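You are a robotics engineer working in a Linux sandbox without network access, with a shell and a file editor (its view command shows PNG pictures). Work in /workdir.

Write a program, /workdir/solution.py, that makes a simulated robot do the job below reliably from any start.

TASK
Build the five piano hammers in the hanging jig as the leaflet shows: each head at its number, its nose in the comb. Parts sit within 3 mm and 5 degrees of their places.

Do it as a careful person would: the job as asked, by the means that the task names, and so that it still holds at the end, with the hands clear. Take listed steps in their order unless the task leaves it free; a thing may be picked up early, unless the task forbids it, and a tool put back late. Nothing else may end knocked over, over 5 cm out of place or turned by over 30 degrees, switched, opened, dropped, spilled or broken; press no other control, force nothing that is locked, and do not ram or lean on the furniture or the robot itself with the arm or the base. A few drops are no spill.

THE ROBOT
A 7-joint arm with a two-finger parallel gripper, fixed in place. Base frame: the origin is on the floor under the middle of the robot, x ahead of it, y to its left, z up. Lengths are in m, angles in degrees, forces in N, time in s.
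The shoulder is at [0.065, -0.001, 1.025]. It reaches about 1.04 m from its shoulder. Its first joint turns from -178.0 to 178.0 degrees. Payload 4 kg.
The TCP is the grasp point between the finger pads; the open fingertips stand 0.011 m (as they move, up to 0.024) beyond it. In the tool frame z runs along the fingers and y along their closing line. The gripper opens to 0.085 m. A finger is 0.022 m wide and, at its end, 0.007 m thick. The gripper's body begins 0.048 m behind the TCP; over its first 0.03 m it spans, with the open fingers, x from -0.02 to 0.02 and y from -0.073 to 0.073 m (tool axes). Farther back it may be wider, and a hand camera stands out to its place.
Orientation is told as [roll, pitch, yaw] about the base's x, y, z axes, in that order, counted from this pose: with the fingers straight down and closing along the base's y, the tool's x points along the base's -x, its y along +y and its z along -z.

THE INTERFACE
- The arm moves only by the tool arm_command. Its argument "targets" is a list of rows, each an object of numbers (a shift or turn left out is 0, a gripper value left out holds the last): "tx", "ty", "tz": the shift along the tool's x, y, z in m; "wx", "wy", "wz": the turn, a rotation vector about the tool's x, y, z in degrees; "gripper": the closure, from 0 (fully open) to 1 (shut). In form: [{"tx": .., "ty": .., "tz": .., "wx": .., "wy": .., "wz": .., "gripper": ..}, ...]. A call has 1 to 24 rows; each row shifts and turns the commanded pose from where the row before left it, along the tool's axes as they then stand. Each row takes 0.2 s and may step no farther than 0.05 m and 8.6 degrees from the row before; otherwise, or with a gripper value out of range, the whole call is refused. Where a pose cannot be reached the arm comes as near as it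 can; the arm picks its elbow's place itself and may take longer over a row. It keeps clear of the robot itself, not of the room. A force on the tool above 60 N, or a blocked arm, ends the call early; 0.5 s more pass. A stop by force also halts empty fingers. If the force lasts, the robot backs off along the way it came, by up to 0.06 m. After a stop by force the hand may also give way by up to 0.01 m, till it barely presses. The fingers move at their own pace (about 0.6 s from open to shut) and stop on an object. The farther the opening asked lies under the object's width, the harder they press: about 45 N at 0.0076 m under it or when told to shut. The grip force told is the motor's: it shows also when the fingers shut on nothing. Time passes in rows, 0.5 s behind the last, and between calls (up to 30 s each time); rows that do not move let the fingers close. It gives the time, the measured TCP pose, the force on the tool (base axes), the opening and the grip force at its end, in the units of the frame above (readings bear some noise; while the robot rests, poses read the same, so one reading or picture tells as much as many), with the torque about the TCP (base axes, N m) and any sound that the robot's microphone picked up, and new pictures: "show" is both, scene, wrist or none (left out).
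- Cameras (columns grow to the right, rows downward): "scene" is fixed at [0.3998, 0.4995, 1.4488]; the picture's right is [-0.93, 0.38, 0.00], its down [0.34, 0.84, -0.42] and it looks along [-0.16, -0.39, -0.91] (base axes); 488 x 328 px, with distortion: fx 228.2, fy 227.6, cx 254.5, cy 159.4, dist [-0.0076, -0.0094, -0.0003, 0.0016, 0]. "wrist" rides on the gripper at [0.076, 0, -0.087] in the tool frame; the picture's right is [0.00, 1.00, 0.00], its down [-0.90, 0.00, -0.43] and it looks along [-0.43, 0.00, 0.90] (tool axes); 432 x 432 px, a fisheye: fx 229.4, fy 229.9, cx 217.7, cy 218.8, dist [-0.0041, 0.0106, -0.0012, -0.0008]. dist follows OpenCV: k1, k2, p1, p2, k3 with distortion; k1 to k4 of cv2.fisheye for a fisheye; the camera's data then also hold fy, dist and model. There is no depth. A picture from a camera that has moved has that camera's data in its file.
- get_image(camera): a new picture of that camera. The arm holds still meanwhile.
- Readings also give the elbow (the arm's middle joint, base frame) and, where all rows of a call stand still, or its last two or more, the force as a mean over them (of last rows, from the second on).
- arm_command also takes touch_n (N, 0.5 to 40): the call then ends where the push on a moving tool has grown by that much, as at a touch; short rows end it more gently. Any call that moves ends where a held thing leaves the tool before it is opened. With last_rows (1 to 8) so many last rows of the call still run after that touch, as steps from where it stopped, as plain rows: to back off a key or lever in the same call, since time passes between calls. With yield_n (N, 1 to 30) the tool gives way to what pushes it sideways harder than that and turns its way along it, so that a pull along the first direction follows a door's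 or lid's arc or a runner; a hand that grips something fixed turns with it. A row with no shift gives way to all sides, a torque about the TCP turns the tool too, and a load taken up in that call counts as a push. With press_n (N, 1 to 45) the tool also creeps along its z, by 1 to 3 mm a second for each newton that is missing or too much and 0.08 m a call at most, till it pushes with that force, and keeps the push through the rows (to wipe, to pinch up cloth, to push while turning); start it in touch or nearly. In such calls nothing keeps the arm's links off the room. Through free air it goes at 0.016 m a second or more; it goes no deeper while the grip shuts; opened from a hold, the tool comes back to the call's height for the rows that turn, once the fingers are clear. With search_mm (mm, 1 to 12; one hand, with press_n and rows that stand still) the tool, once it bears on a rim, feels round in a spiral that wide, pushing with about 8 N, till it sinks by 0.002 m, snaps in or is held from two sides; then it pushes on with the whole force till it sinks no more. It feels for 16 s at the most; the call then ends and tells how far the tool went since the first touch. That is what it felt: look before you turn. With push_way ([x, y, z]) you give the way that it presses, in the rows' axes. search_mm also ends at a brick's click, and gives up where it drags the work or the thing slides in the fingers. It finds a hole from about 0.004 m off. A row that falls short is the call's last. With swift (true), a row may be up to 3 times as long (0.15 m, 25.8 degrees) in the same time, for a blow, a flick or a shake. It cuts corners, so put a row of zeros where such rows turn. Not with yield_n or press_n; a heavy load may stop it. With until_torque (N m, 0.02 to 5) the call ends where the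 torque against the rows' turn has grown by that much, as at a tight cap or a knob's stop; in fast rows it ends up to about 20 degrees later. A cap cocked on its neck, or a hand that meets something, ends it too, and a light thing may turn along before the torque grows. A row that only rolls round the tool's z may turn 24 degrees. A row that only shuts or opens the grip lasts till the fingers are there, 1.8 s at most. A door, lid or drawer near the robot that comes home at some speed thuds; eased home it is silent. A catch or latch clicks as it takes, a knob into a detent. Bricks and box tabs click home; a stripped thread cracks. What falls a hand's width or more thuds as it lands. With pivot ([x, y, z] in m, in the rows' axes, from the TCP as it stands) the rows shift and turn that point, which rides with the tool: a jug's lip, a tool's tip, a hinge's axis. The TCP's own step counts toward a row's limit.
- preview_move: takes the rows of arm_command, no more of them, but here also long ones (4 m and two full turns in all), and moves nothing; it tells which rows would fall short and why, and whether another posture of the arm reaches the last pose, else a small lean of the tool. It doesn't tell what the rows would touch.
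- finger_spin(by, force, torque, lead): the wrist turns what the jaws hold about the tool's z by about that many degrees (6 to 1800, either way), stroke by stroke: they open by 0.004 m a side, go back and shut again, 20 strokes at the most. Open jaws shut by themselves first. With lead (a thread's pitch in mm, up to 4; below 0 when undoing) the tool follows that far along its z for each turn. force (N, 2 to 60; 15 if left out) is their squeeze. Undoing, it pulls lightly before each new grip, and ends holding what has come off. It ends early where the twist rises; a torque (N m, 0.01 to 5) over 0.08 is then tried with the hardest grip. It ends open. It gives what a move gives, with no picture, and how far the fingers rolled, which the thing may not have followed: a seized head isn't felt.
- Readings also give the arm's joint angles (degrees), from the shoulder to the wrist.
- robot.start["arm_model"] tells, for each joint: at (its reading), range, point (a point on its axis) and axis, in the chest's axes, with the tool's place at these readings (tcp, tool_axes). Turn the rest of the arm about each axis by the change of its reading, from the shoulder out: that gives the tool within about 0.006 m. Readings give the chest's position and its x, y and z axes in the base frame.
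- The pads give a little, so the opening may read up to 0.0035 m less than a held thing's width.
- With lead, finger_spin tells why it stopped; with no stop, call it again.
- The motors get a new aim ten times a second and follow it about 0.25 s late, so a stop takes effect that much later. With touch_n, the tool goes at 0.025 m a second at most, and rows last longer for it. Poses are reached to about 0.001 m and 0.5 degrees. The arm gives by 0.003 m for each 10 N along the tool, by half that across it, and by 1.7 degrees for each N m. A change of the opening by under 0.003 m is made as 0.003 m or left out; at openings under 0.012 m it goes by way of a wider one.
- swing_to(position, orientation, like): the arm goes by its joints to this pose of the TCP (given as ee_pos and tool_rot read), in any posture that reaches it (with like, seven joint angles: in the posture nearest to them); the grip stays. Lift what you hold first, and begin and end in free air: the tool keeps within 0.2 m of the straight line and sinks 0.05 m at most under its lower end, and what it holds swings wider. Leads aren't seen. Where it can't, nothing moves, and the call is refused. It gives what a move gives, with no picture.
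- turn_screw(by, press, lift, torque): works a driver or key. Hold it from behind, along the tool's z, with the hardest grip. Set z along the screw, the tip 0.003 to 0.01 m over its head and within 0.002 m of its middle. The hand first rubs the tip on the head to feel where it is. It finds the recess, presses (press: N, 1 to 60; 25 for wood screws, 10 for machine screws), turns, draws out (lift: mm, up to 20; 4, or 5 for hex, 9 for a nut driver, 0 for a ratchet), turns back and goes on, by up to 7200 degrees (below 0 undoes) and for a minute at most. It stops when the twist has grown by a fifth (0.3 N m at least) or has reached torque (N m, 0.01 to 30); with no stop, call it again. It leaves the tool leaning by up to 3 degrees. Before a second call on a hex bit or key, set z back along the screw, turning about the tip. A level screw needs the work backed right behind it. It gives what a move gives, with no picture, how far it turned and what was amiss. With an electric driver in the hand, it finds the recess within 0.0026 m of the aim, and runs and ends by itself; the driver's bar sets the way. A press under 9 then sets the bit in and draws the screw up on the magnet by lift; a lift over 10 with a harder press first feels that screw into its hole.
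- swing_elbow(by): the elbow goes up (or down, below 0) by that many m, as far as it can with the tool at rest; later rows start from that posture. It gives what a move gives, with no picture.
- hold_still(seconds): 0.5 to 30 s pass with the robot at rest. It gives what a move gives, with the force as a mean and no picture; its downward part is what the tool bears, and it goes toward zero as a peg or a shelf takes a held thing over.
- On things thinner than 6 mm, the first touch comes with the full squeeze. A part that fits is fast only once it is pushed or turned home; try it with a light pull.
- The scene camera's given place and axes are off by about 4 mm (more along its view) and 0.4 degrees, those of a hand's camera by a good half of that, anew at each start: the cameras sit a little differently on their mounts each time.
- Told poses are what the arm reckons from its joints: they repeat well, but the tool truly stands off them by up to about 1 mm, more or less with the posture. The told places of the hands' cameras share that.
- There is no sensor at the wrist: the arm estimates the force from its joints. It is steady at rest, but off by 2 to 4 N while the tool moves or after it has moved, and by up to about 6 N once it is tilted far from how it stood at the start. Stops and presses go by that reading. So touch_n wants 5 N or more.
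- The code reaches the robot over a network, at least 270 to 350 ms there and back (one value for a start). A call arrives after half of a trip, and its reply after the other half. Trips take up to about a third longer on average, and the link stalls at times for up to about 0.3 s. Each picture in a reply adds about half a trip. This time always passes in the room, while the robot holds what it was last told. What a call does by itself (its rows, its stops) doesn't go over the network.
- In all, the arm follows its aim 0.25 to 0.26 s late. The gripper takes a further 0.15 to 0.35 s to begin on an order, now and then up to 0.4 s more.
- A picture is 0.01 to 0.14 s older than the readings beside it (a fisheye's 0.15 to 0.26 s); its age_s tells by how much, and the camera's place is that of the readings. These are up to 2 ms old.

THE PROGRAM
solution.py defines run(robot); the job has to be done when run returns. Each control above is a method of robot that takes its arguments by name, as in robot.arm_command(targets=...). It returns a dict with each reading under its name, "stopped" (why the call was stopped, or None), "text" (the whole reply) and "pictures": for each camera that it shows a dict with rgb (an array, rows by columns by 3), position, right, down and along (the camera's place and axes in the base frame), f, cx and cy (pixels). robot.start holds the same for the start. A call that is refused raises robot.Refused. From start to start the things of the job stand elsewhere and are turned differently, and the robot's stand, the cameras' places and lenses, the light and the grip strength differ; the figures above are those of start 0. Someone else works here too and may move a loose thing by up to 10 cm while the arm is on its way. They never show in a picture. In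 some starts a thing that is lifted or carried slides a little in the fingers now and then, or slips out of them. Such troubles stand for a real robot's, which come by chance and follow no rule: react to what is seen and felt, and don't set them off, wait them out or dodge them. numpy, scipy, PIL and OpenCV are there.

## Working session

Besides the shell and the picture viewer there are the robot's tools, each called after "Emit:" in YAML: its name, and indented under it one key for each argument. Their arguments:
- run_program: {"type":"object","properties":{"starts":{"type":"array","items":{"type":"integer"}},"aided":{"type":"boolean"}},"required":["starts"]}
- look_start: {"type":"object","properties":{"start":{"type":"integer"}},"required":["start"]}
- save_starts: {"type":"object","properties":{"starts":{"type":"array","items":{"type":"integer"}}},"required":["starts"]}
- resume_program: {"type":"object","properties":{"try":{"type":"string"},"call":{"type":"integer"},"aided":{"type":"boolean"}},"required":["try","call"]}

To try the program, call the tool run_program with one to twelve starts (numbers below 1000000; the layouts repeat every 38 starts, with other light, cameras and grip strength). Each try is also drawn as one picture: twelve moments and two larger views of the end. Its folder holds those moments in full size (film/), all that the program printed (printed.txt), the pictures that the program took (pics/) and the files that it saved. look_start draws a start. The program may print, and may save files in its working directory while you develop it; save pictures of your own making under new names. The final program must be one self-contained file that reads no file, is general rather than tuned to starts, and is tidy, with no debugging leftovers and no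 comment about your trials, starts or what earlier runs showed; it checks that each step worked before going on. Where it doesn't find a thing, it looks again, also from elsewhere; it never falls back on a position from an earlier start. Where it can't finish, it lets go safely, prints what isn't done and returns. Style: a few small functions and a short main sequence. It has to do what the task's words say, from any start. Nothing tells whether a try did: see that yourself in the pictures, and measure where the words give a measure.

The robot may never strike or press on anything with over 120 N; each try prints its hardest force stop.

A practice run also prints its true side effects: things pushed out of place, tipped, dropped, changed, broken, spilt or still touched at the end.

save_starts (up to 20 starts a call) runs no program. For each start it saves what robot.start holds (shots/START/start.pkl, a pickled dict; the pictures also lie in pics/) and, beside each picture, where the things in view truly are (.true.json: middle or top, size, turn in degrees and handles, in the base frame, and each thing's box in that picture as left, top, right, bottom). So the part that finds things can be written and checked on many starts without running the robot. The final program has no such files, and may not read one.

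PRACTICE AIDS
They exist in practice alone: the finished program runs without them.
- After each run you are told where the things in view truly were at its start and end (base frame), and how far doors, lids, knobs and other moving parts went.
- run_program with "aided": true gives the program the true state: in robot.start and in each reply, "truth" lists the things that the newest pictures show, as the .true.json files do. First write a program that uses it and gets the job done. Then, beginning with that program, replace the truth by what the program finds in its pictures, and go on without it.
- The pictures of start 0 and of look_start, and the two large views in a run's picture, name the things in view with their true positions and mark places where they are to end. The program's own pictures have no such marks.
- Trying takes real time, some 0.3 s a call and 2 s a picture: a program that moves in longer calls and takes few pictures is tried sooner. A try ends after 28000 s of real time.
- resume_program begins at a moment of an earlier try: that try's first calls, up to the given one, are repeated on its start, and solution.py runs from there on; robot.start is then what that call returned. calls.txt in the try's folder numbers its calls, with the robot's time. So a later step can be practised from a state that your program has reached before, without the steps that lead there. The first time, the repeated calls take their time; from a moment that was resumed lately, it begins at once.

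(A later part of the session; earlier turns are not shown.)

View /workdir/v/a.png

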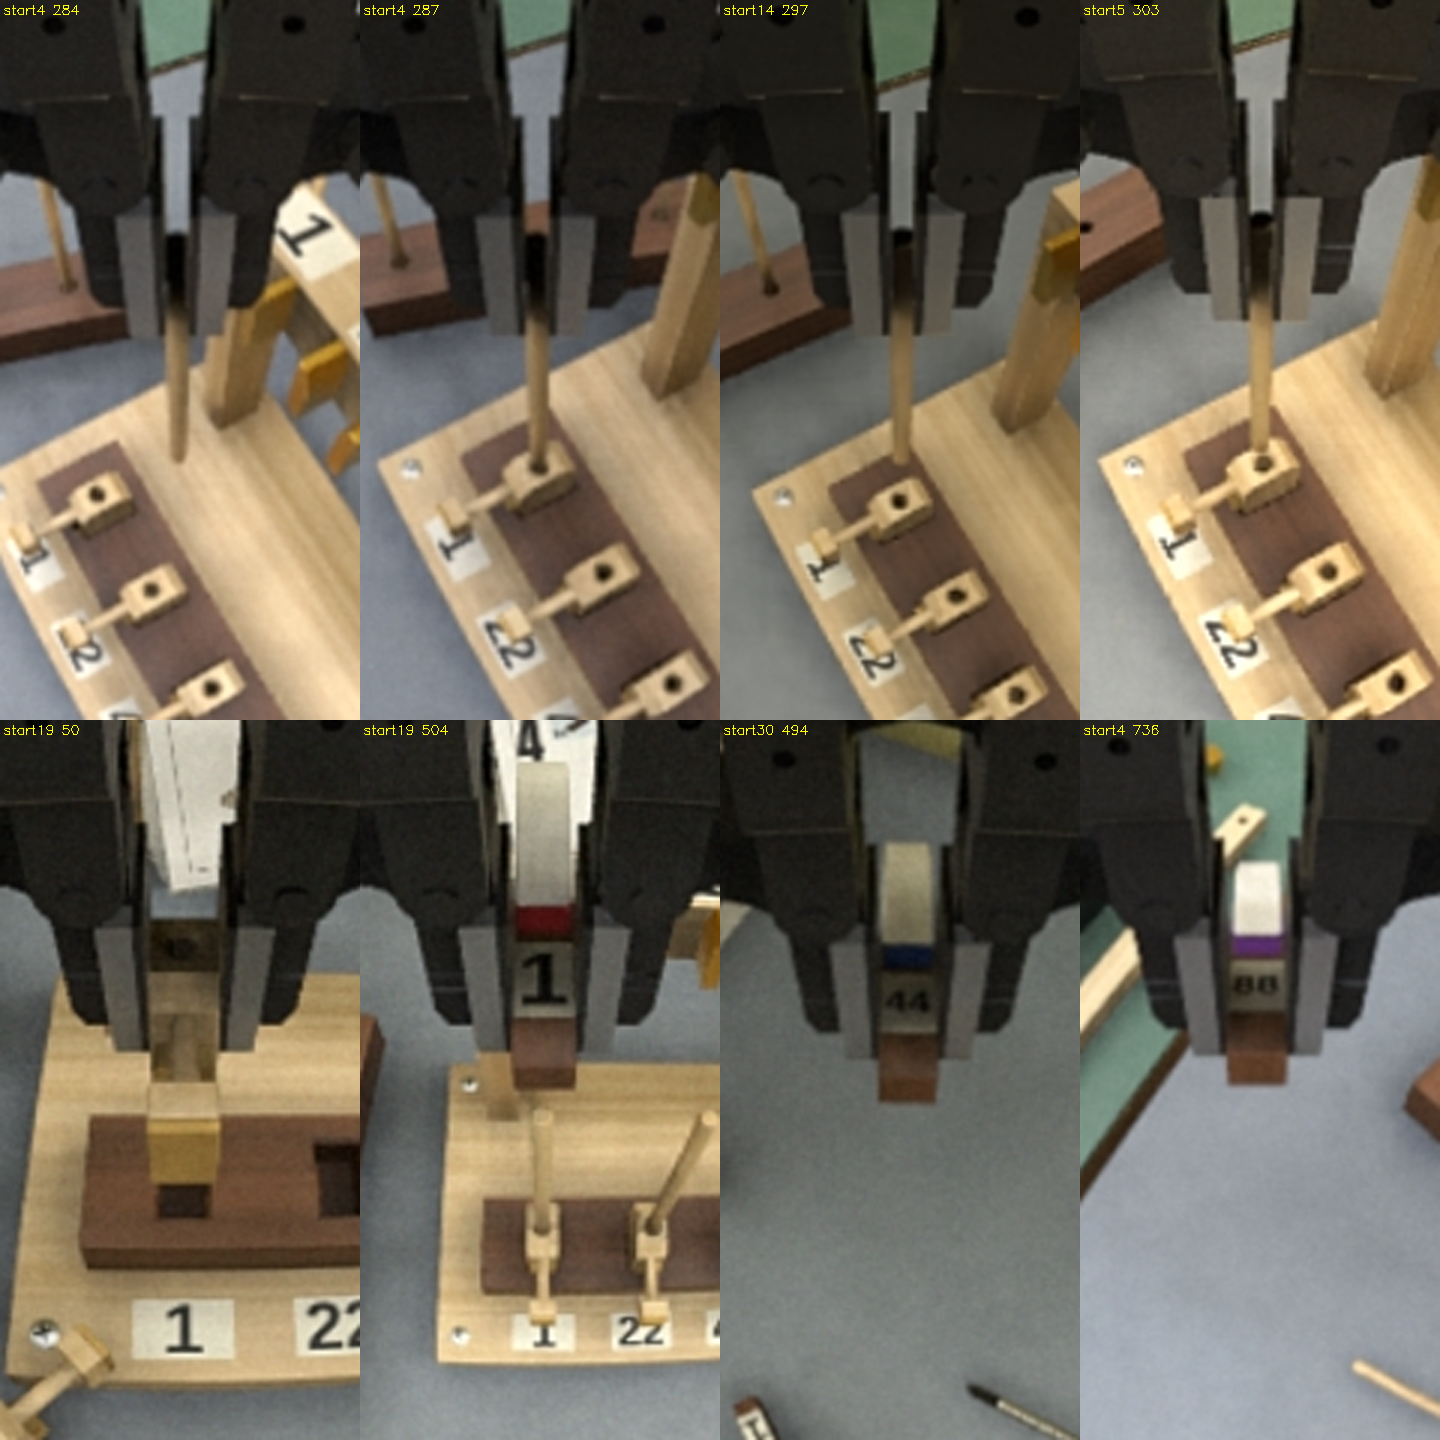

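```bash
cd /workdir; ls; wc -l src/*; cat src/p1_geometry.py src/p2_models.py
```

```text
_built.py
build.py
cal.py
caljig.py
dev.py
dh.pkl
ed.py
findjig.py
fitlib.py
geo.py
jigfit.pkl
jigs.pkl
lib0.py
lib1.py
lint.py
m0.pkl
mkres.py
models_param.py
mont.py
moved.py
pics
prep.pkl
prep.py
rep.py
replay.py
runs
sheet.py
shots
show.py
slides.py
solution.py
src
src_013
src_new
st
start0
state.py
t_find.py
t_jig.py
t_plan.py
truths.py
up.py
v
x1.py
  200 src/p1_geometry.py
   94 src/p2_models.py
  319 src/p3_vision.py
  138 src/p4_arm.py
  177 src/p5_plan.py
  191 src/p6_bench.py
  258 src/p7_job.py
 1377 total
"""Build five piano hammers in the hanging jig: butts, then shanks, then heads.

Things are modelled as convex prisms and found in the wrist camera's pictures by
their colours and edges. Lengths are in mm and angles in degrees; a pose is a
4 x 4 matrix, in the base frame unless said otherwise.
"""
from dataclasses import dataclass
from functools import cached_property, lru_cache
from itertools import compress, product

import cv2
import numpy as np
from numpy.linalg import inv, norm
from scipy.spatial import KDTree
from scipy.spatial.transform import Rotation

# ---------------------------------------------------------------- poses

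UP = np.array([0.0, 0.0, 1.0])
TABLE_HEIGHT = 740.0
rng = np.random.default_rng(0)


def frame(place, axes):
    place = np.asarray(place, float)
    T = np.zeros(np.broadcast_shapes(place.shape[:-1], axes.shape[:-2]) + (4, 4))
    T[..., :3, :3], T[..., :3, 3], T[..., 3, 3] = axes, place, 1
    return T


def pose(x=0, y=0, z=0, roll=0, pitch=0, yaw=0):
    return frame([x, y, z], Rotation.from_euler("xyz", [roll, pitch, yaw], degrees=True).as_matrix())


def twist(step):
    """The pose for a shift and a rotation vector, six numbers in all."""
    step = np.asarray(step, float)
    turn = Rotation.from_rotvec(step[..., 3:].reshape(-1, 3), degrees=True).as_matrix()
    return frame(step[..., :3], turn.reshape(step.shape[:-1] + (3, 3)))


def difference(A, B):
    """The shift and rotation vector from pose A to pose B, in A's axes."""
    D = inv(A) @ B
    return np.r_[D[:3, 3], Rotation.from_matrix(D[:3, :3]).as_rotvec(degrees=True)]


def turned(T, vectors):
    return vectors @ np.swapaxes(T[..., :3, :3], -1, -2)


def placed(T, points):
    return turned(T, points) + T[..., None, :3, 3]


def shifted(T, shift):
    return frame(T[..., :3, 3] + shift, T[..., :3, :3])


def unit(vectors):
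    return vectors / np.maximum(norm(vectors, axis=-1, keepdims=True), 1e-9)


def tilt(T):
    return np.degrees(np.arccos(np.clip(T[..., 2, 2], -1, 1)))


def heading(T):
    return np.degrees(np.arctan2(T[1, 0], T[0, 0]))


def lattice(*ranges):
    return np.stack(np.meshgrid(*ranges, indexing="ij"), -1).reshape(-1, len(ranges))


def middles(length, step):
    """The middles of equal pieces no longer than step, as fractions of the length."""
    count = max(1, int(np.ceil(length / step)))
    return (np.arange(count) + 0.5) / count


# ---------------------------------------------------------------- solids

class Prism:
    """A convex outline drawn out along one axis."""

    def __init__(self, material, axis, span, outline):
        outline = np.array(outline, float)
        self.material = material
        self.low, self.high = (np.insert(outline, axis, end, 1) for end in sorted(span))
        self.corners = np.vstack([self.low, self.high])
        self.axis = np.eye(3)[axis]
        self.sides = np.roll(self.low, -1, 0) - self.low
        walls = unit(np.cross(self.sides, self.axis))
        self.walls = walls * np.sign(walls[0] @ (self.low[0] - self.low.mean(0)))
        self.normals = np.vstack([self.walls, -self.axis, self.axis])
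        self.offsets = (self.corners @ self.normals.T).max(0)

    def gap(self, points):
        """How far the points lie outside (inside: below zero)."""
        return (self.normals @ points.T - self.offsets[:, None]).max(0)

    def entry(self, origin, rays):
        """How far the rays from the origin go before they meet the prism."""
        pace = self.normals @ rays.T + 1e-12
        reach = (self.offsets - self.normals @ origin)[:, None] / pace
        near = np.where(pace < 0, reach, 0).max(0)
        far = np.where(pace > 0, reach, np.inf).min(0)
        return np.where((near < far) & (near > 0), near, np.inf)

    def faces(self, step):
        """Patches of the surface: place, normal, area and material."""
        rise = self.high[0] - self.low[0]
        for start, side, wall in zip(self.low, self.sides, self.walls):
            cells = lattice(middles(norm(side), step), middles(norm(rise), step))
            for a, b in cells:
                yield *(start + a * side + b * rise), *wall, norm(side) * norm(rise) / len(cells), self.material
        first, size = self.low.min(0), np.ptp(self.low, axis=0)
        cells = first + size * lattice(*(middles(length, step) for length in size))
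        cells = cells[self.gap(cells) < 1e-6]
        area = norm(np.cross(self.low - first, self.sides).sum(0)) / 2 / len(cells)
        for cell in cells:
            yield *cell, *-self.axis, area, self.material
            yield *(cell + rise), *self.axis, area, self.material

    def edges(self, step):
        """Points on the edges: place, direction and the normals of the two faces."""
        for i, (low, high, side, wall) in enumerate(zip(self.low, self.high, self.sides, self.walls)):
            for start, run, other in ((low, side, -self.axis), (high, side, self.axis),
                                      (low, high - low, self.walls[i - 1])):
                for part in middles(norm(run), step) if norm(run) > 0.5 else ():
                    yield start + part * run, unit(run), wall, other


def box(material, x, y, z):
    return Prism(material, 2, z, [(x[0], y[0]), (x[1], y[0]), (x[1], y[1]), (x[0], y[1])])


def oval(middle, a, b, count=12):
    angle = np.linspace(0, 2 * np.pi, count, endpoint=False)
    return np.c_[middle[0] + a * np.cos(angle), middle[1] + b * np.sin(angle)]


def rod(material, axis, span, middle, radius):
    return Prism(material, axis, span, oval(middle, radius, radius))


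def mirrored(half):
    """An outline that is the same on both sides of its first axis."""
    return list(half) + [(a, -b) for a, b in half[::-1] if b]


class Shape:
    """A rigid body of prisms, sampled at the given step and looked for by the materials that mark it."""

    def __init__(self, name, step, prisms, marks=(), least_colour=0.4, least_edges=0.55):
        self.name, self.step, self.prisms = name, step, prisms
        self.marks, self.least_colour, self.least_edges = marks, least_colour, least_edges
        self.corners = np.vstack([prism.corners for prism in prisms])
        self.middle = (self.corners.min(0) + self.corners.max(0)) / 2

    def gap(self, points):
        return np.min([prism.gap(points) for prism in self.prisms], 0)

    def entry(self, origin, rays):
        return np.min([prism.entry(origin, rays) for prism in self.prisms], 0)

    @cached_property
    def faces(self):
        rows = np.array([row for prism in self.prisms for row in prism.faces(self.step)])
        return rows[self.gap(rows[:, :3] + 0.02 * rows[:, 3:6]) > 0].astype(np.float32)

    @cached_property
    def edges(self):
        rows = np.array([row for prism in self.prisms for row in prism.edges(self.step)])
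        return rows[self.gap(rows[:, 0]) > -0.02]

    @cached_property
    def cloud(self):
        """Points all over the surface, a few mm apart."""
        points = np.vstack([self.corners, self.edges[:, 0], self.faces[:, :3]])
        return points[np.unique(np.rint(points / 3), axis=0, return_index=True)[1]]


@dataclass(eq=False)
class Thing:
    shape: Shape
    pose: np.ndarray

    @property
    def middle(self):
        return placed(self.pose, self.shape.middle[None])[0]

    def at(self, T):
        return Thing(self.shape, T)

    def gap(self, points):
        return self.shape.gap(placed(inv(self.pose), points))


# ---------------------------------------------------------------- the things

TABLE, WOOD, WALNUT, WHITE, BRASS, DARK, RED, GREEN, BLUE, YELLOW, PURPLE, ANY_COLOUR = range(12)
NUMBERS = (1, 22, 44, 66, 88)
POCKETS = (84, 42, 0, -42, -84)


def jig_shape():
    """Origin on the table under the middle pocket, x toward the comb, y toward number 1."""
    prisms = [box(WOOD, (-50, 94.5), (-130, 130), (0, 12)),
              box(WALNUT, (-20, 20), (-110, 110), (11, 28)),
              box(WOOD, (62.5, 84.5), (-110, 110), (138, 162))]
    prisms += [box(WOOD, (62.5, 84.5), (95.5 * side, 110 * side), (11, 139)) for side in (-1, 1)]
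    tooth = np.array([(50, 9.3), (50.5, 12), (63, 9.3), (63, 6.6)])
    for y in POCKETS:
        prisms += [box(DARK, (-12, 12), (y - 7, y + 7), (27, 28.1)),
                   box(WHITE, (-42, -27), (y - 13.4, y + 13.4), (11, 12.1))]
        prisms += [Prism(BRASS, 2, (138, 162), tooth * (1, side) + (0, y)) for side in (-1, 1)]
    return Shape("jig", 10, prisms, [WALNUT, WOOD], 0.55, 0.5)


def head_shape(number, colour, height):
    """Origin in the bore at half height, x toward the nose, z toward the label."""
    arc = np.radians(np.linspace(0, 150, 11))
    felt = list(zip(36.2 + 23.5 * np.cos(arc), (height / 2 - 0.2) * np.sin(arc)))
    underfelt = list(zip(31.6 + 18.4 * np.cos(arc), (3.4 + 0.215 * height) * np.sin(arc)))
    return Shape(f"head {number}", 4, [
        Prism(WHITE, 1, (-5.2, 5.2), mirrored(felt)),
        Prism(colour, 1, (-5.25, 5.25), mirrored(underfelt)),
        Prism(WALNUT, 1, (-5.3, 5.3), mirrored([(-17.5, 4), (-11.7, 7), (19.3, 7), (40.6, 0)])),
        box(WHITE, (-10.1, 6.3), (-5.2, 5.2), (6, 7.3)),
        box(colour, (8.4, 15.3), (-5.2, 5.2), (6, 7.3)),
        rod(DARK, 2, (-7.1, -6), (0, 0), 3)], [colour, WHITE, WALNUT], 0.25, 0.62)


JIG = jig_shape()
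HEADS = [head_shape(number, RED + k, height) for k, (number, height) in enumerate(zip(NUMBERS, (40, 34, 28, 22, 17)))]
# A butt's origin is in its foot under the bore; its catcher points along -x.
BUTT = Shape("butt", 4, [
    Prism(WOOD, 1, (-6, 6), [(-11, 0), (11, 0), (11, 31.5), (7, 36), (-7, 36), (-11, 31.5)]),
    Prism(WOOD, 1, (-5, 5), [(-10, 13), (-14.7, 17), (-14.7, 22.5), (-10, 26)]),
    rod(WOOD, 0, (-30, -10), (0, 29), 2.1),
    box(WOOD, (-37, -29), (-5, 5), (22, 36)),
    rod(DARK, 2, (35, 36.1), (0, 0), 2.9)], [WOOD])
SHANK = Shape("shank", 6, [rod(WOOD, 2, (0, 115), (0, 0), 2.85)], [WOOD], -0.2)
BLOCK = Shape("shank block", 8, [box(WALNUT, (-20, 20), (-100, 100), (0, 28))], [WALNUT])
BOARD = Shape("peg board", 10, [box(WOOD, (-50, 50), (-110, 110), (0, 14))] + [
    rod(WOOD, 2, span, (-20.3, y), radius) for y in range(-88, 89, 44) for span, radius in (((13, 32), 5.7), ((31, 42), 2.4))], [WOOD], 0.4, 0.35)
LEAFLET = Shape("leaflet", 20, [Prism(WHITE, 1, (-210, 210), [(-96.5, 0), (96.5, 0), (0, 265)])], [WHITE], 0.15, 0)
PARTS = [BUTT, SHANK, *HEADS]


def lowest(shape, poses):
    """How high above the table the shape is at these poses."""
    return (poses[..., 2, :3] @ shape.corners.T).min(-1) + poses[..., 2, 3] - TABLE_HEIGHT


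def stances(shape):
    """The ways in which a thing can rest on the table."""
    if shape is SHANK:
        return [pose(pitch=90)]
    if shape is BUTT:
        return [np.eye(4), pose(roll=90), pose(roll=-90), pose(pitch=90), pose(roll=180)]
    if shape in HEADS:
        slope = np.degrees(np.arctan((shape.corners[:, 2].max() - 7) / 48))
        return [pose(pitch=-slope), pose(roll=90), pose(roll=-90), pose(roll=180, pitch=-slope)]
    return [np.eye(4)]


def fingertip(opening):
    """How far the fingertips stand beyond the TCP."""
    return np.sqrt(57.5 ** 2 - (opening / 2 - 5.7) ** 2) - 33


@lru_cache
def hand_shape(opening):
    """The gripper with its camera and the wrist, in the tool frame."""
    inner, tip = opening / 2, fingertip(opening)
    knuckle = (63 + opening / 8.5, -58 - opening / 4)
    prisms = [box(DARK, (-20, 20), (-30, 30), (-80, -58)),
              rod(DARK, 2, (-350, -72), (0, 0), 39),
              box(DARK, (-55, -30), (-25, 25), (-122, -84)),
              box(DARK, (62, 96), (-15, 15), (-118, -85)),
              box(DARK, (30, 78), (-46, 46), (-165, -118))]
    pad = [(inner, tip), (inner + 7.5, tip), (inner + 7.5, tip - 40), (inner, tip - 40)]
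    back = [(inner + 7, tip - 16), (inner + 17, tip - 40), (inner + 7, tip - 40)]
    link = [(inner + 1, tip - 39), (inner + 14, tip - 39), (inner + 14, tip - 51), (20, -82), (6, -78)]
    crank = [(inner + 7, tip - 40), (inner + 18, tip - 37), (inner + 33, tip - 48), knuckle, (knuckle[0], -96), (15, -80)]
    for side in (-1, 1):
        for width, outline in ((11, pad), (9, back), (20, link), (13, crank)):
            prisms.append(Prism(DARK, 0, (-width, width), np.multiply(outline, (side, 1))))
    return Shape("hand", 10, prisms)
```

```bash
cd /workdir; cat src/p3_vision.py
```

```text
# ---------------------------------------------------------------- seeing

# Each material's colour relative to the table's, and how much its hue and its brightness vary.
PALETTE = np.array([
    (1.00, 1.00, 1.00, 0.03, 0.28), (1.42, 1.17, 0.83, 0.08, 0.35), (0.85, 0.59, 0.43, 0.09, 0.40),
    (1.57, 1.49, 1.35, 0.05, 0.35), (0.85, 0.57, 0.18, 0.20, 0.45), (0.36, 0.31, 0.25, 0.15, 0.45),
    (1.30, 0.36, 0.37, 0.13, 0.35), (0.43, 0.82, 0.50, 0.13, 0.40), (0.40, 0.50, 0.90, 0.14, 0.40),
    (1.55, 1.12, 0.35, 0.16, 0.40), (0.92, 0.50, 1.00, 0.13, 0.40)], np.float32)
ODD_COLOUR = -4.0
# How far a fit may shift and turn a thing, along and about its own axes.
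FLAT = np.array([5, 5, 0.01, 0.01, 0.01, 5])
FREE = np.array([5.0, 5, 5, 5, 5, 5])


@lru_cache
def pixel_rays(size, focal, centre, distortion):
    """The direction of each pixel of a fisheye camera, in the camera's axes."""
    offset = (lattice(*map(np.arange, size))[:, ::-1] - centre) / focal
    angle = radius = norm(offset, axis=1)
    for _ in range(5):
        angle = radius / (1 + np.polyval([*distortion[::-1], 0], angle ** 2))
    return np.c_[unit(offset) * np.sin(angle)[:, None], np.cos(angle)].reshape(*size, 3)


class View:
    """A wrist picture with the camera's pose and the hand as it stood."""

    def __init__(self, picture, mount, hand):
        axes = np.transpose([picture["right"], picture["down"], picture["along"]])
        self.told = frame(np.multiply(picture["position"], 1000), Rotation.from_matrix(axes).as_matrix())
        self.pose, self.hand = self.told @ mount, hand
        self.focal, self.centre = (picture["f"], picture["fy"]), (picture["cx"], picture["cy"])
        self.distortion = tuple(map(float, picture["dist"][:4]))
        self.image = cv2.GaussianBlur(picture["rgb"].astype(np.float32), (0, 0), 0.6)
        self.size = self.image.shape[:2]
        self.rays = pixel_rays(self.size, self.focal, self.centre, self.distortion)

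    def lens(self, points):
        """The pixels of points given in the camera's frame."""
        x, y, z = np.moveaxis(points, -1, 0)
        radius = np.sqrt(x * x + y * y) + 1e-6
        angle = np.arctan2(radius, z)
        square, (k1, k2, k3, k4) = np.minimum(angle * angle, 1.7), self.distortion
        scale = angle * (1 + square * (k1 + square * (k2 + square * (k3 + square * k4)))) / radius
        return np.stack([x * scale * self.focal[0] + self.centre[0], y * scale * self.focal[1] + self.centre[1]], -1)

    def project(self, points):
        return self.lens(placed(inv(self.pose), points))

    def index(self, pixels):
        whole = np.rint(pixels).astype(np.int32)
        return np.clip(whole[..., 1], 0, self.size[0] - 1), np.clip(whole[..., 0], 0, self.size[1] - 1)

    @cached_property
    def sink(self):
        """How steeply each pixel looks down."""
        return -self.rays @ self.pose[2, :3]

    def table_tone(self):
        """The colour of the grey that fills most of the view below."""
        pixels = self.image[(self.sink > 0.7) & (self.image[..., 1] > 70)]
        hues, tone = np.log((pixels + 8) / (pixels[:, 1:2] + 8)), np.float32([137, 140, 138])
        for window in (0.16, 0.07, 0.04):
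            grey = (abs(hues - np.log((tone + 8) / (tone[1] + 8))) < window).all(1)
            tone = np.median(pixels[grey], 0) if grey.sum() > 500 else tone
        return tone

    @cached_property
    def colours(self):
        """How likely each pixel's colour is for each material, as a logarithm."""
        channels = np.moveaxis(self.image, -1, 0).copy()
        seen, burnt, tone = np.log(channels + 8), channels > 247, self.table_tone()
        maps = []
        for *colour, hue, light in PALETTE:
            ratio = seen - np.log(tone * colour + 8)[:, None, None]
            shade = np.where(burnt.any(0), ratio.max(0), ratio.mean(0))
            miss = (((ratio - shade) * ~burnt) ** 2).sum(0)
            likeness = np.exp(-np.minimum(miss / hue ** 2 + (shade / light) ** 2, 40) / 2) * (0.1 / hue) ** 2
            maps.append(np.log(likeness + np.float32(np.exp(ODD_COLOUR))))
        return np.array(maps + [np.max(maps, 0)])


class Sight:
    """A view set against the things already known, to look for one more in it."""

    def __init__(self, view, known):
        self.view = view
        self.depth = (view.pose[2, 3] - TABLE_HEIGHT) / np.maximum(view.sink, 0.05)
        self.depth[view.rays[..., 2] < 0.53] = 0
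        self.depth[:2] = self.depth[-2:] = self.depth[:, :2] = self.depth[:, -2:] = 0
        self.material = np.full(view.size, TABLE)
        for thing in [view.hand, *known]:
            self.paint(thing)

    def paint(self, thing):
        """Enter a thing in the distance and the material expected at each pixel."""
        view = self.view
        camera = inv(thing.pose) @ view.pose
        for prism in thing.shape.prisms:
            if thing is view.hand and prism.corners[:, 2].max() < -80:
                continue
            rows, columns = view.index(view.lens(placed(inv(camera), prism.corners)))
            rim = 2 + max(np.ptp(rows), np.ptp(columns)) // 5
            window = tuple(slice(max(line.min() - rim, 0), line.max() + rim) for line in (rows, columns))
            depth = self.depth[window]
            reach = prism.entry(camera[:3, 3], turned(camera, view.rays[window].reshape(-1, 3))).reshape(depth.shape)
            self.material[window][reach < depth] = ANY_COLOUR if thing.shape is LEAFLET else prism.material
            np.minimum(depth, reach, out=depth)

    def evidence(self, points, material):
        """How much better the material explains the pixels of points (in the camera's frame)
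        than the known things do, from -1 to 1, and whether the points are in sight."""
        where, colours = self.view.index(self.view.lens(points)), self.view.colours
        gain = np.clip((colours[(material, *where)] - colours[(self.material[where], *where)]) / 3, -1, 1)
        return gain, np.einsum("...i,...i", points, points) < (self.depth[where] + 4) ** 2

    def sees(self, points):
        return self.evidence(placed(inv(self.view.pose), points), TABLE)[1]

    def votes(self, spots, shape):
        """How well the picture shows the shape's first mark at the spots, and the others close by."""
        colours = self.view.colours
        gains = np.clip((colours[list(shape.marks)] - np.take_along_axis(colours, self.material[None], 0)) / 3, -0.3, 1)
        gains = [cv2.blur(gain, (3, 3)) for gain in gains]
        if shape in HEADS:
            gains[0] -= 2 * cv2.blur(np.maximum(gains[0], 0), (61, 61))
        if len(gains) > 1:
            gains = [cv2.dilate(gain, np.ones((size, size))) for gain, size in zip(gains, (5, 21, 41))]
        return np.min(gains, 0)[self.view.index(self.view.project(spots))], self.sees(spots)

    def colour_match(self, faces, poses):
        """For each pose: the evidence summed over the visible faces, and their area in pixels."""
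        local = (inv(self.view.pose) @ poses).astype(np.float32)
        points = placed(local, faces[:, :3])
        facing = -np.einsum("...i,...i", turned(local, faces[:, 3:6]), points)
        gain, visible = self.evidence(points, faces[:, 7].astype(int))
        area = np.maximum(facing, 0) * visible * faces[:, 6] * self.view.focal[0] ** 2 / np.einsum("...i,...i", points, points) ** 1.5
        return np.array([(gain * area).sum(-1), area.sum(-1)])

    def outline(self, thing):
        """The thing's visible edge points (in its own frame), their pixels and the directions across them."""
        edges, view = thing.shape.edges, self.view
        eye = (inv(thing.pose) @ view.pose)[:3, 3]
        one, other = (((edges[:, 0] - eye) * edges[:, side]).sum(1) < 0 for side in (2, 3))
        edges = edges[(one != other) | (one & ((edges[:, 2] * edges[:, 3]).sum(1) < 0.8))]
        rays = edges[:, 0] + 0.1 * (edges[:, 2] + edges[:, 3]) - eye
        pixels = view.project(placed(thing.pose, edges[:, 0]))
        along = view.project(placed(thing.pose, edges[:, 0] + edges[:, 1])) - pixels
        distance = norm(rays, axis=1)
        clear = (thing.shape.entry(eye, unit(rays)) > distance - 0.05) & (norm(along, axis=1) > 0.2)
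        for nearby in ((0, 0), (1, 1), (1, -1), (-1, 1), (-1, -1)):
            clear &= distance < self.depth[view.index(pixels + nearby)] + 8
        return edges[clear, 0], pixels[clear], unit(along[clear])[:, ::-1] * (1, -1)

    def edge_match(self, thing, reach):
        """For each visible edge point: the nearest edge in the picture, within reach pixels, and its weight."""
        points, pixels, across = self.outline(thing)
        if not len(points):
            return points, pixels, across, np.zeros(0)
        offsets = np.arange(-reach - 0.75, reach + 0.8, 0.25)
        profile = 0
        for aside in (-1, 0, 1):
            spots = (pixels + aside * across[:, ::-1] * (1, -1))[:, None] + across[:, None] * offsets[:, None]
            profile = profile + cv2.remap(self.view.image, spots.astype(np.float32), None, cv2.INTER_CUBIC) / 3
        slope = norm(profile[:, 4:] - profile[:, :-4], axis=2)
        before, peak, after, offsets = slope[:, :-2], slope[:, 1:-1], slope[:, 2:], offsets[3:-3]
        merit = np.where((peak >= before) & (peak > after), np.sqrt(peak) * np.exp(-0.85 * (offsets / reach) ** 2), 0)
        best = np.arange(len(points)), merit.argmax(1)
        offset = offsets[best[1]] + (before - after)[best] / np.minimum((before - 2 * peak + after)[best], -1e-6) / 8
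        weight = np.minimum(peak[best] / 30, 1) * (merit[best] > 0) * (peak[best] > 6)
        return points, pixels + across * np.where(weight > 0, offset, 0)[:, None], across, weight


def least_squares(misses, start, leeway, scale):
    """A robust Gauss-Newton step for values that lie within about leeway of zero."""
    first = misses(start)
    slopes = np.transpose([(misses(start + step) - first) / 0.01 for step in np.eye(len(start)) * 0.01])
    change = np.zeros(len(start))
    for _ in range(6):
        weighted = slopes.T * 2 / (1 + ((first + slopes @ change) / scale) ** 2)
        change = -np.linalg.solve(weighted @ slopes + np.diag(leeway ** -2.0), weighted @ first + start / leeway ** 2)
    return start + change


def fit_edges(thing, sights, leeway, reaches=(3, 2, 1.5, 1.5)):
    """The thing moved so that its edges lie on the pictures'. Six more leeways also correct the views' camera."""
    leeway, values = np.array(leeway, float), np.zeros(len(leeway))
    cameras = [sight.view.pose for sight in sights]

    def misses(values):
        T, mount, out = thing.pose @ twist(values[:6]), twist(values[6:]) if len(values) > 6 else np.eye(4), []
        for sight, camera, (points, pixels, across, weight) in zip(sights, cameras, matches):
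            sight.view.pose = camera @ mount
            out.append(((sight.view.project(placed(T, points)) - pixels) * across).sum(1) * weight)
        return np.concatenate(out)

    for reach in reaches:
        matches = [sight.edge_match(thing.at(thing.pose @ twist(values[:6])), reach) for sight in sights]
        values = least_squares(misses, values, leeway, 0.25 * reach)
        misses(values)
    return thing.at(thing.pose @ twist(values[:6]))


def edge_support(thing, sights):
    """The share of the thing's visible edge points that lie on an edge in the pictures."""
    hits = []
    for sight in sights:
        points, pixels, _, weight = sight.edge_match(thing, 2)
        hits += list((weight > 0.3) & (norm(sight.view.project(placed(thing.pose, points)) - pixels, axis=1) < 0.8))
    return sum(hits) / (len(hits) + 5)


def colour_support(thing, sights):
    gain, area = sum(sight.colour_match(thing.shape.faces, thing.pose) for sight in sights)
    return gain / (area + 20)


def fit_colours(shape, poses, sights, spread, keep=8, axes=np.eye(3)):
    """Improve the best of the poses by ever smaller random steps along and about the axes, judged by colour."""
    faces = shape.faces[rng.permutation(len(shape.faces))[:450 if shape in PARTS else 250]]

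    def merit(poses):
        gain, area = sum(sight.colour_match(faces, poses) for sight in sights)
        return gain - 0.03 * np.maximum(-1.5 - lowest(shape, poses), 0) * area

    merits = merit(poses)
    for done in np.linspace(0, 1, 12):
        poses = poses[np.argsort(-merits)[:max(2, round(keep * (1 - done)))], None]
        steps = rng.normal(size=(len(poses), 24, 6)) * spread * 0.15 ** done * rng.random((len(poses), 24, 1))
        steps[:, 0] = 0
        pivots = frame(placed(poses, shape.middle[None])[..., 0, :], axes)
        young = pivots @ twist(steps) @ inv(pivots) @ poses
        merits = merit(young.reshape(-1, 4, 4)).reshape(len(poses), -1)
        poses, merits = young[np.arange(len(poses)), merits.argmax(1)], merits.max(1)
    return Thing(shape, poses[merits.argmax()])


def head_colour(thing, sights):
    """Which of the five colours a head's band and underfelt show."""
    faces = thing.shape.faces[thing.shape.faces[:, 7] >= RED]
    gains = [sum(sight.colour_match(np.c_[faces[:, :7], np.full(len(faces), colour)], thing.pose)[0] for sight in sights)
             for colour in range(RED, PURPLE + 1)]
    return RED + np.argmax(gains)


def borne_out(thing, sights):
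    """Whether the pictures show the thing where it is said to be."""
    colour, edges = colour_support(thing, sights), edge_support(thing, sights)
    note("   fit", thing.shape.name, thing.middle.round(), "tilt %.0f colour %.2f edges %.2f views %d" % (tilt(thing.pose), colour, edges, len(sights)))  #DEV
    if thing.shape in HEADS and head_colour(thing, sights) != thing.shape.marks[0]:
        return False
    return colour > thing.shape.least_colour and edges > thing.shape.least_edges


def stands_upright(thing):
    return tilt(thing.pose) < 0.1 and abs(lowest(thing.shape, thing.pose)) < 0.1


def guesses(shape, spots, on_table):
    """Poses that put some of the shape's first mark at the spots: resting on the table, or else leaning any way."""
    count, ways = len(spots), np.array(stances(shape))
    turns = rng.normal(size=(count, 3)) * (0 if on_table else 12)
    turns[:, 2] = rng.uniform(-180, 180, count)
    axes = Rotation.from_euler("xyz", turns, degrees=True).as_matrix() @ ways[rng.integers(-1, len(ways), count).clip(0), :3, :3]
    own = rng.choice(shape.faces[shape.faces[:, 7] == shape.marks[0], :3], count)
    poses = frame(spots + rng.normal(size=(count, 3)) * 3 - (axes @ own[..., None])[..., 0], axes)
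    return shifted(poses, -np.outer(lowest(shape, poses) * on_table, UP))


def fit_part(shape, spot, sights):
    """The part of this shape at the spot, resting on the table or else any way up; None if there is none."""
    spots = np.tile(spot, (1000, 1))
    best = fit_colours(shape, guesses(shape, spots, True), sights, (5, 5, 0, 0, 0, 15))
    best = fit_edges(best, sights, FLAT if stands_upright(best) else FREE / 3)
    if edge_support(best, sights) < 0.75:
        free = fit_edges(fit_colours(shape, guesses(shape, spots, False), sights, (5, 5, 5, 17, 17, 17)), sights, FREE)
        best = free if edge_support(free, sights) > edge_support(best, sights) + 0.05 else best
    return best if borne_out(best, sights) else None


def poll(shape, sights, spots):
    """How well the views agree that the shape's colours are at each spot, and which views see which spot."""
    gain, visible = np.swapaxes([sight.votes(spots, shape) for sight in sights], 0, 1)
    return (gain * visible).sum(0) / (visible.sum(0) + 1), visible


def find_fixture(shape, sights, spots):
    """A large thing that stands on the table, or None."""
    chances = np.maximum(poll(shape, sights, spots)[0], 0.001) ** 2
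    spread, fits = np.array([np.ptp(shape.corners) / 12] * 2 + [0, 0, 0, 12]), []
    while len(fits) < 4 and not any(edge_support(fit, sights) > 0.7 for fit in fits):
        poses = guesses(shape, rng.choice(spots, 3000, p=chances / chances.sum()), True)
        fits.append(fit_edges(fit_colours(shape, poses, sights, spread, keep=20), sights, FLAT, (6, 4, 3, 2, 2)))
    best = max(fits, key=lambda fit: colour_support(fit, sights) + edge_support(fit, sights))
    return best if borne_out(best, sights) else None


def find_parts(shape, sights, spots, count):
    """Up to count parts of the shape, tried at the spots where most views show its colours."""
    found, tried, votes = [], np.zeros(len(spots), bool), None
    for _ in range(count + 11):
        if len(found) >= count:
            break
        if votes is None:
            votes, visible = poll(shape, sights, spots)
        best = np.where(tried, -1, votes).argmax()
        if votes[best] < 0.04:
            break
        tried |= norm(spots[:, :2] - spots[best, :2], axis=1) < 14
        near = sorted(compress(sights, visible[:, best]), key=lambda sight: norm(sight.view.pose[:3, 3] - spots[best]))
        part = fit_part(shape, spots[best], near[:4])
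        if part:
            found.append(part)
            votes = None
            for sight in sights:
                sight.paint(part)
    return found
```

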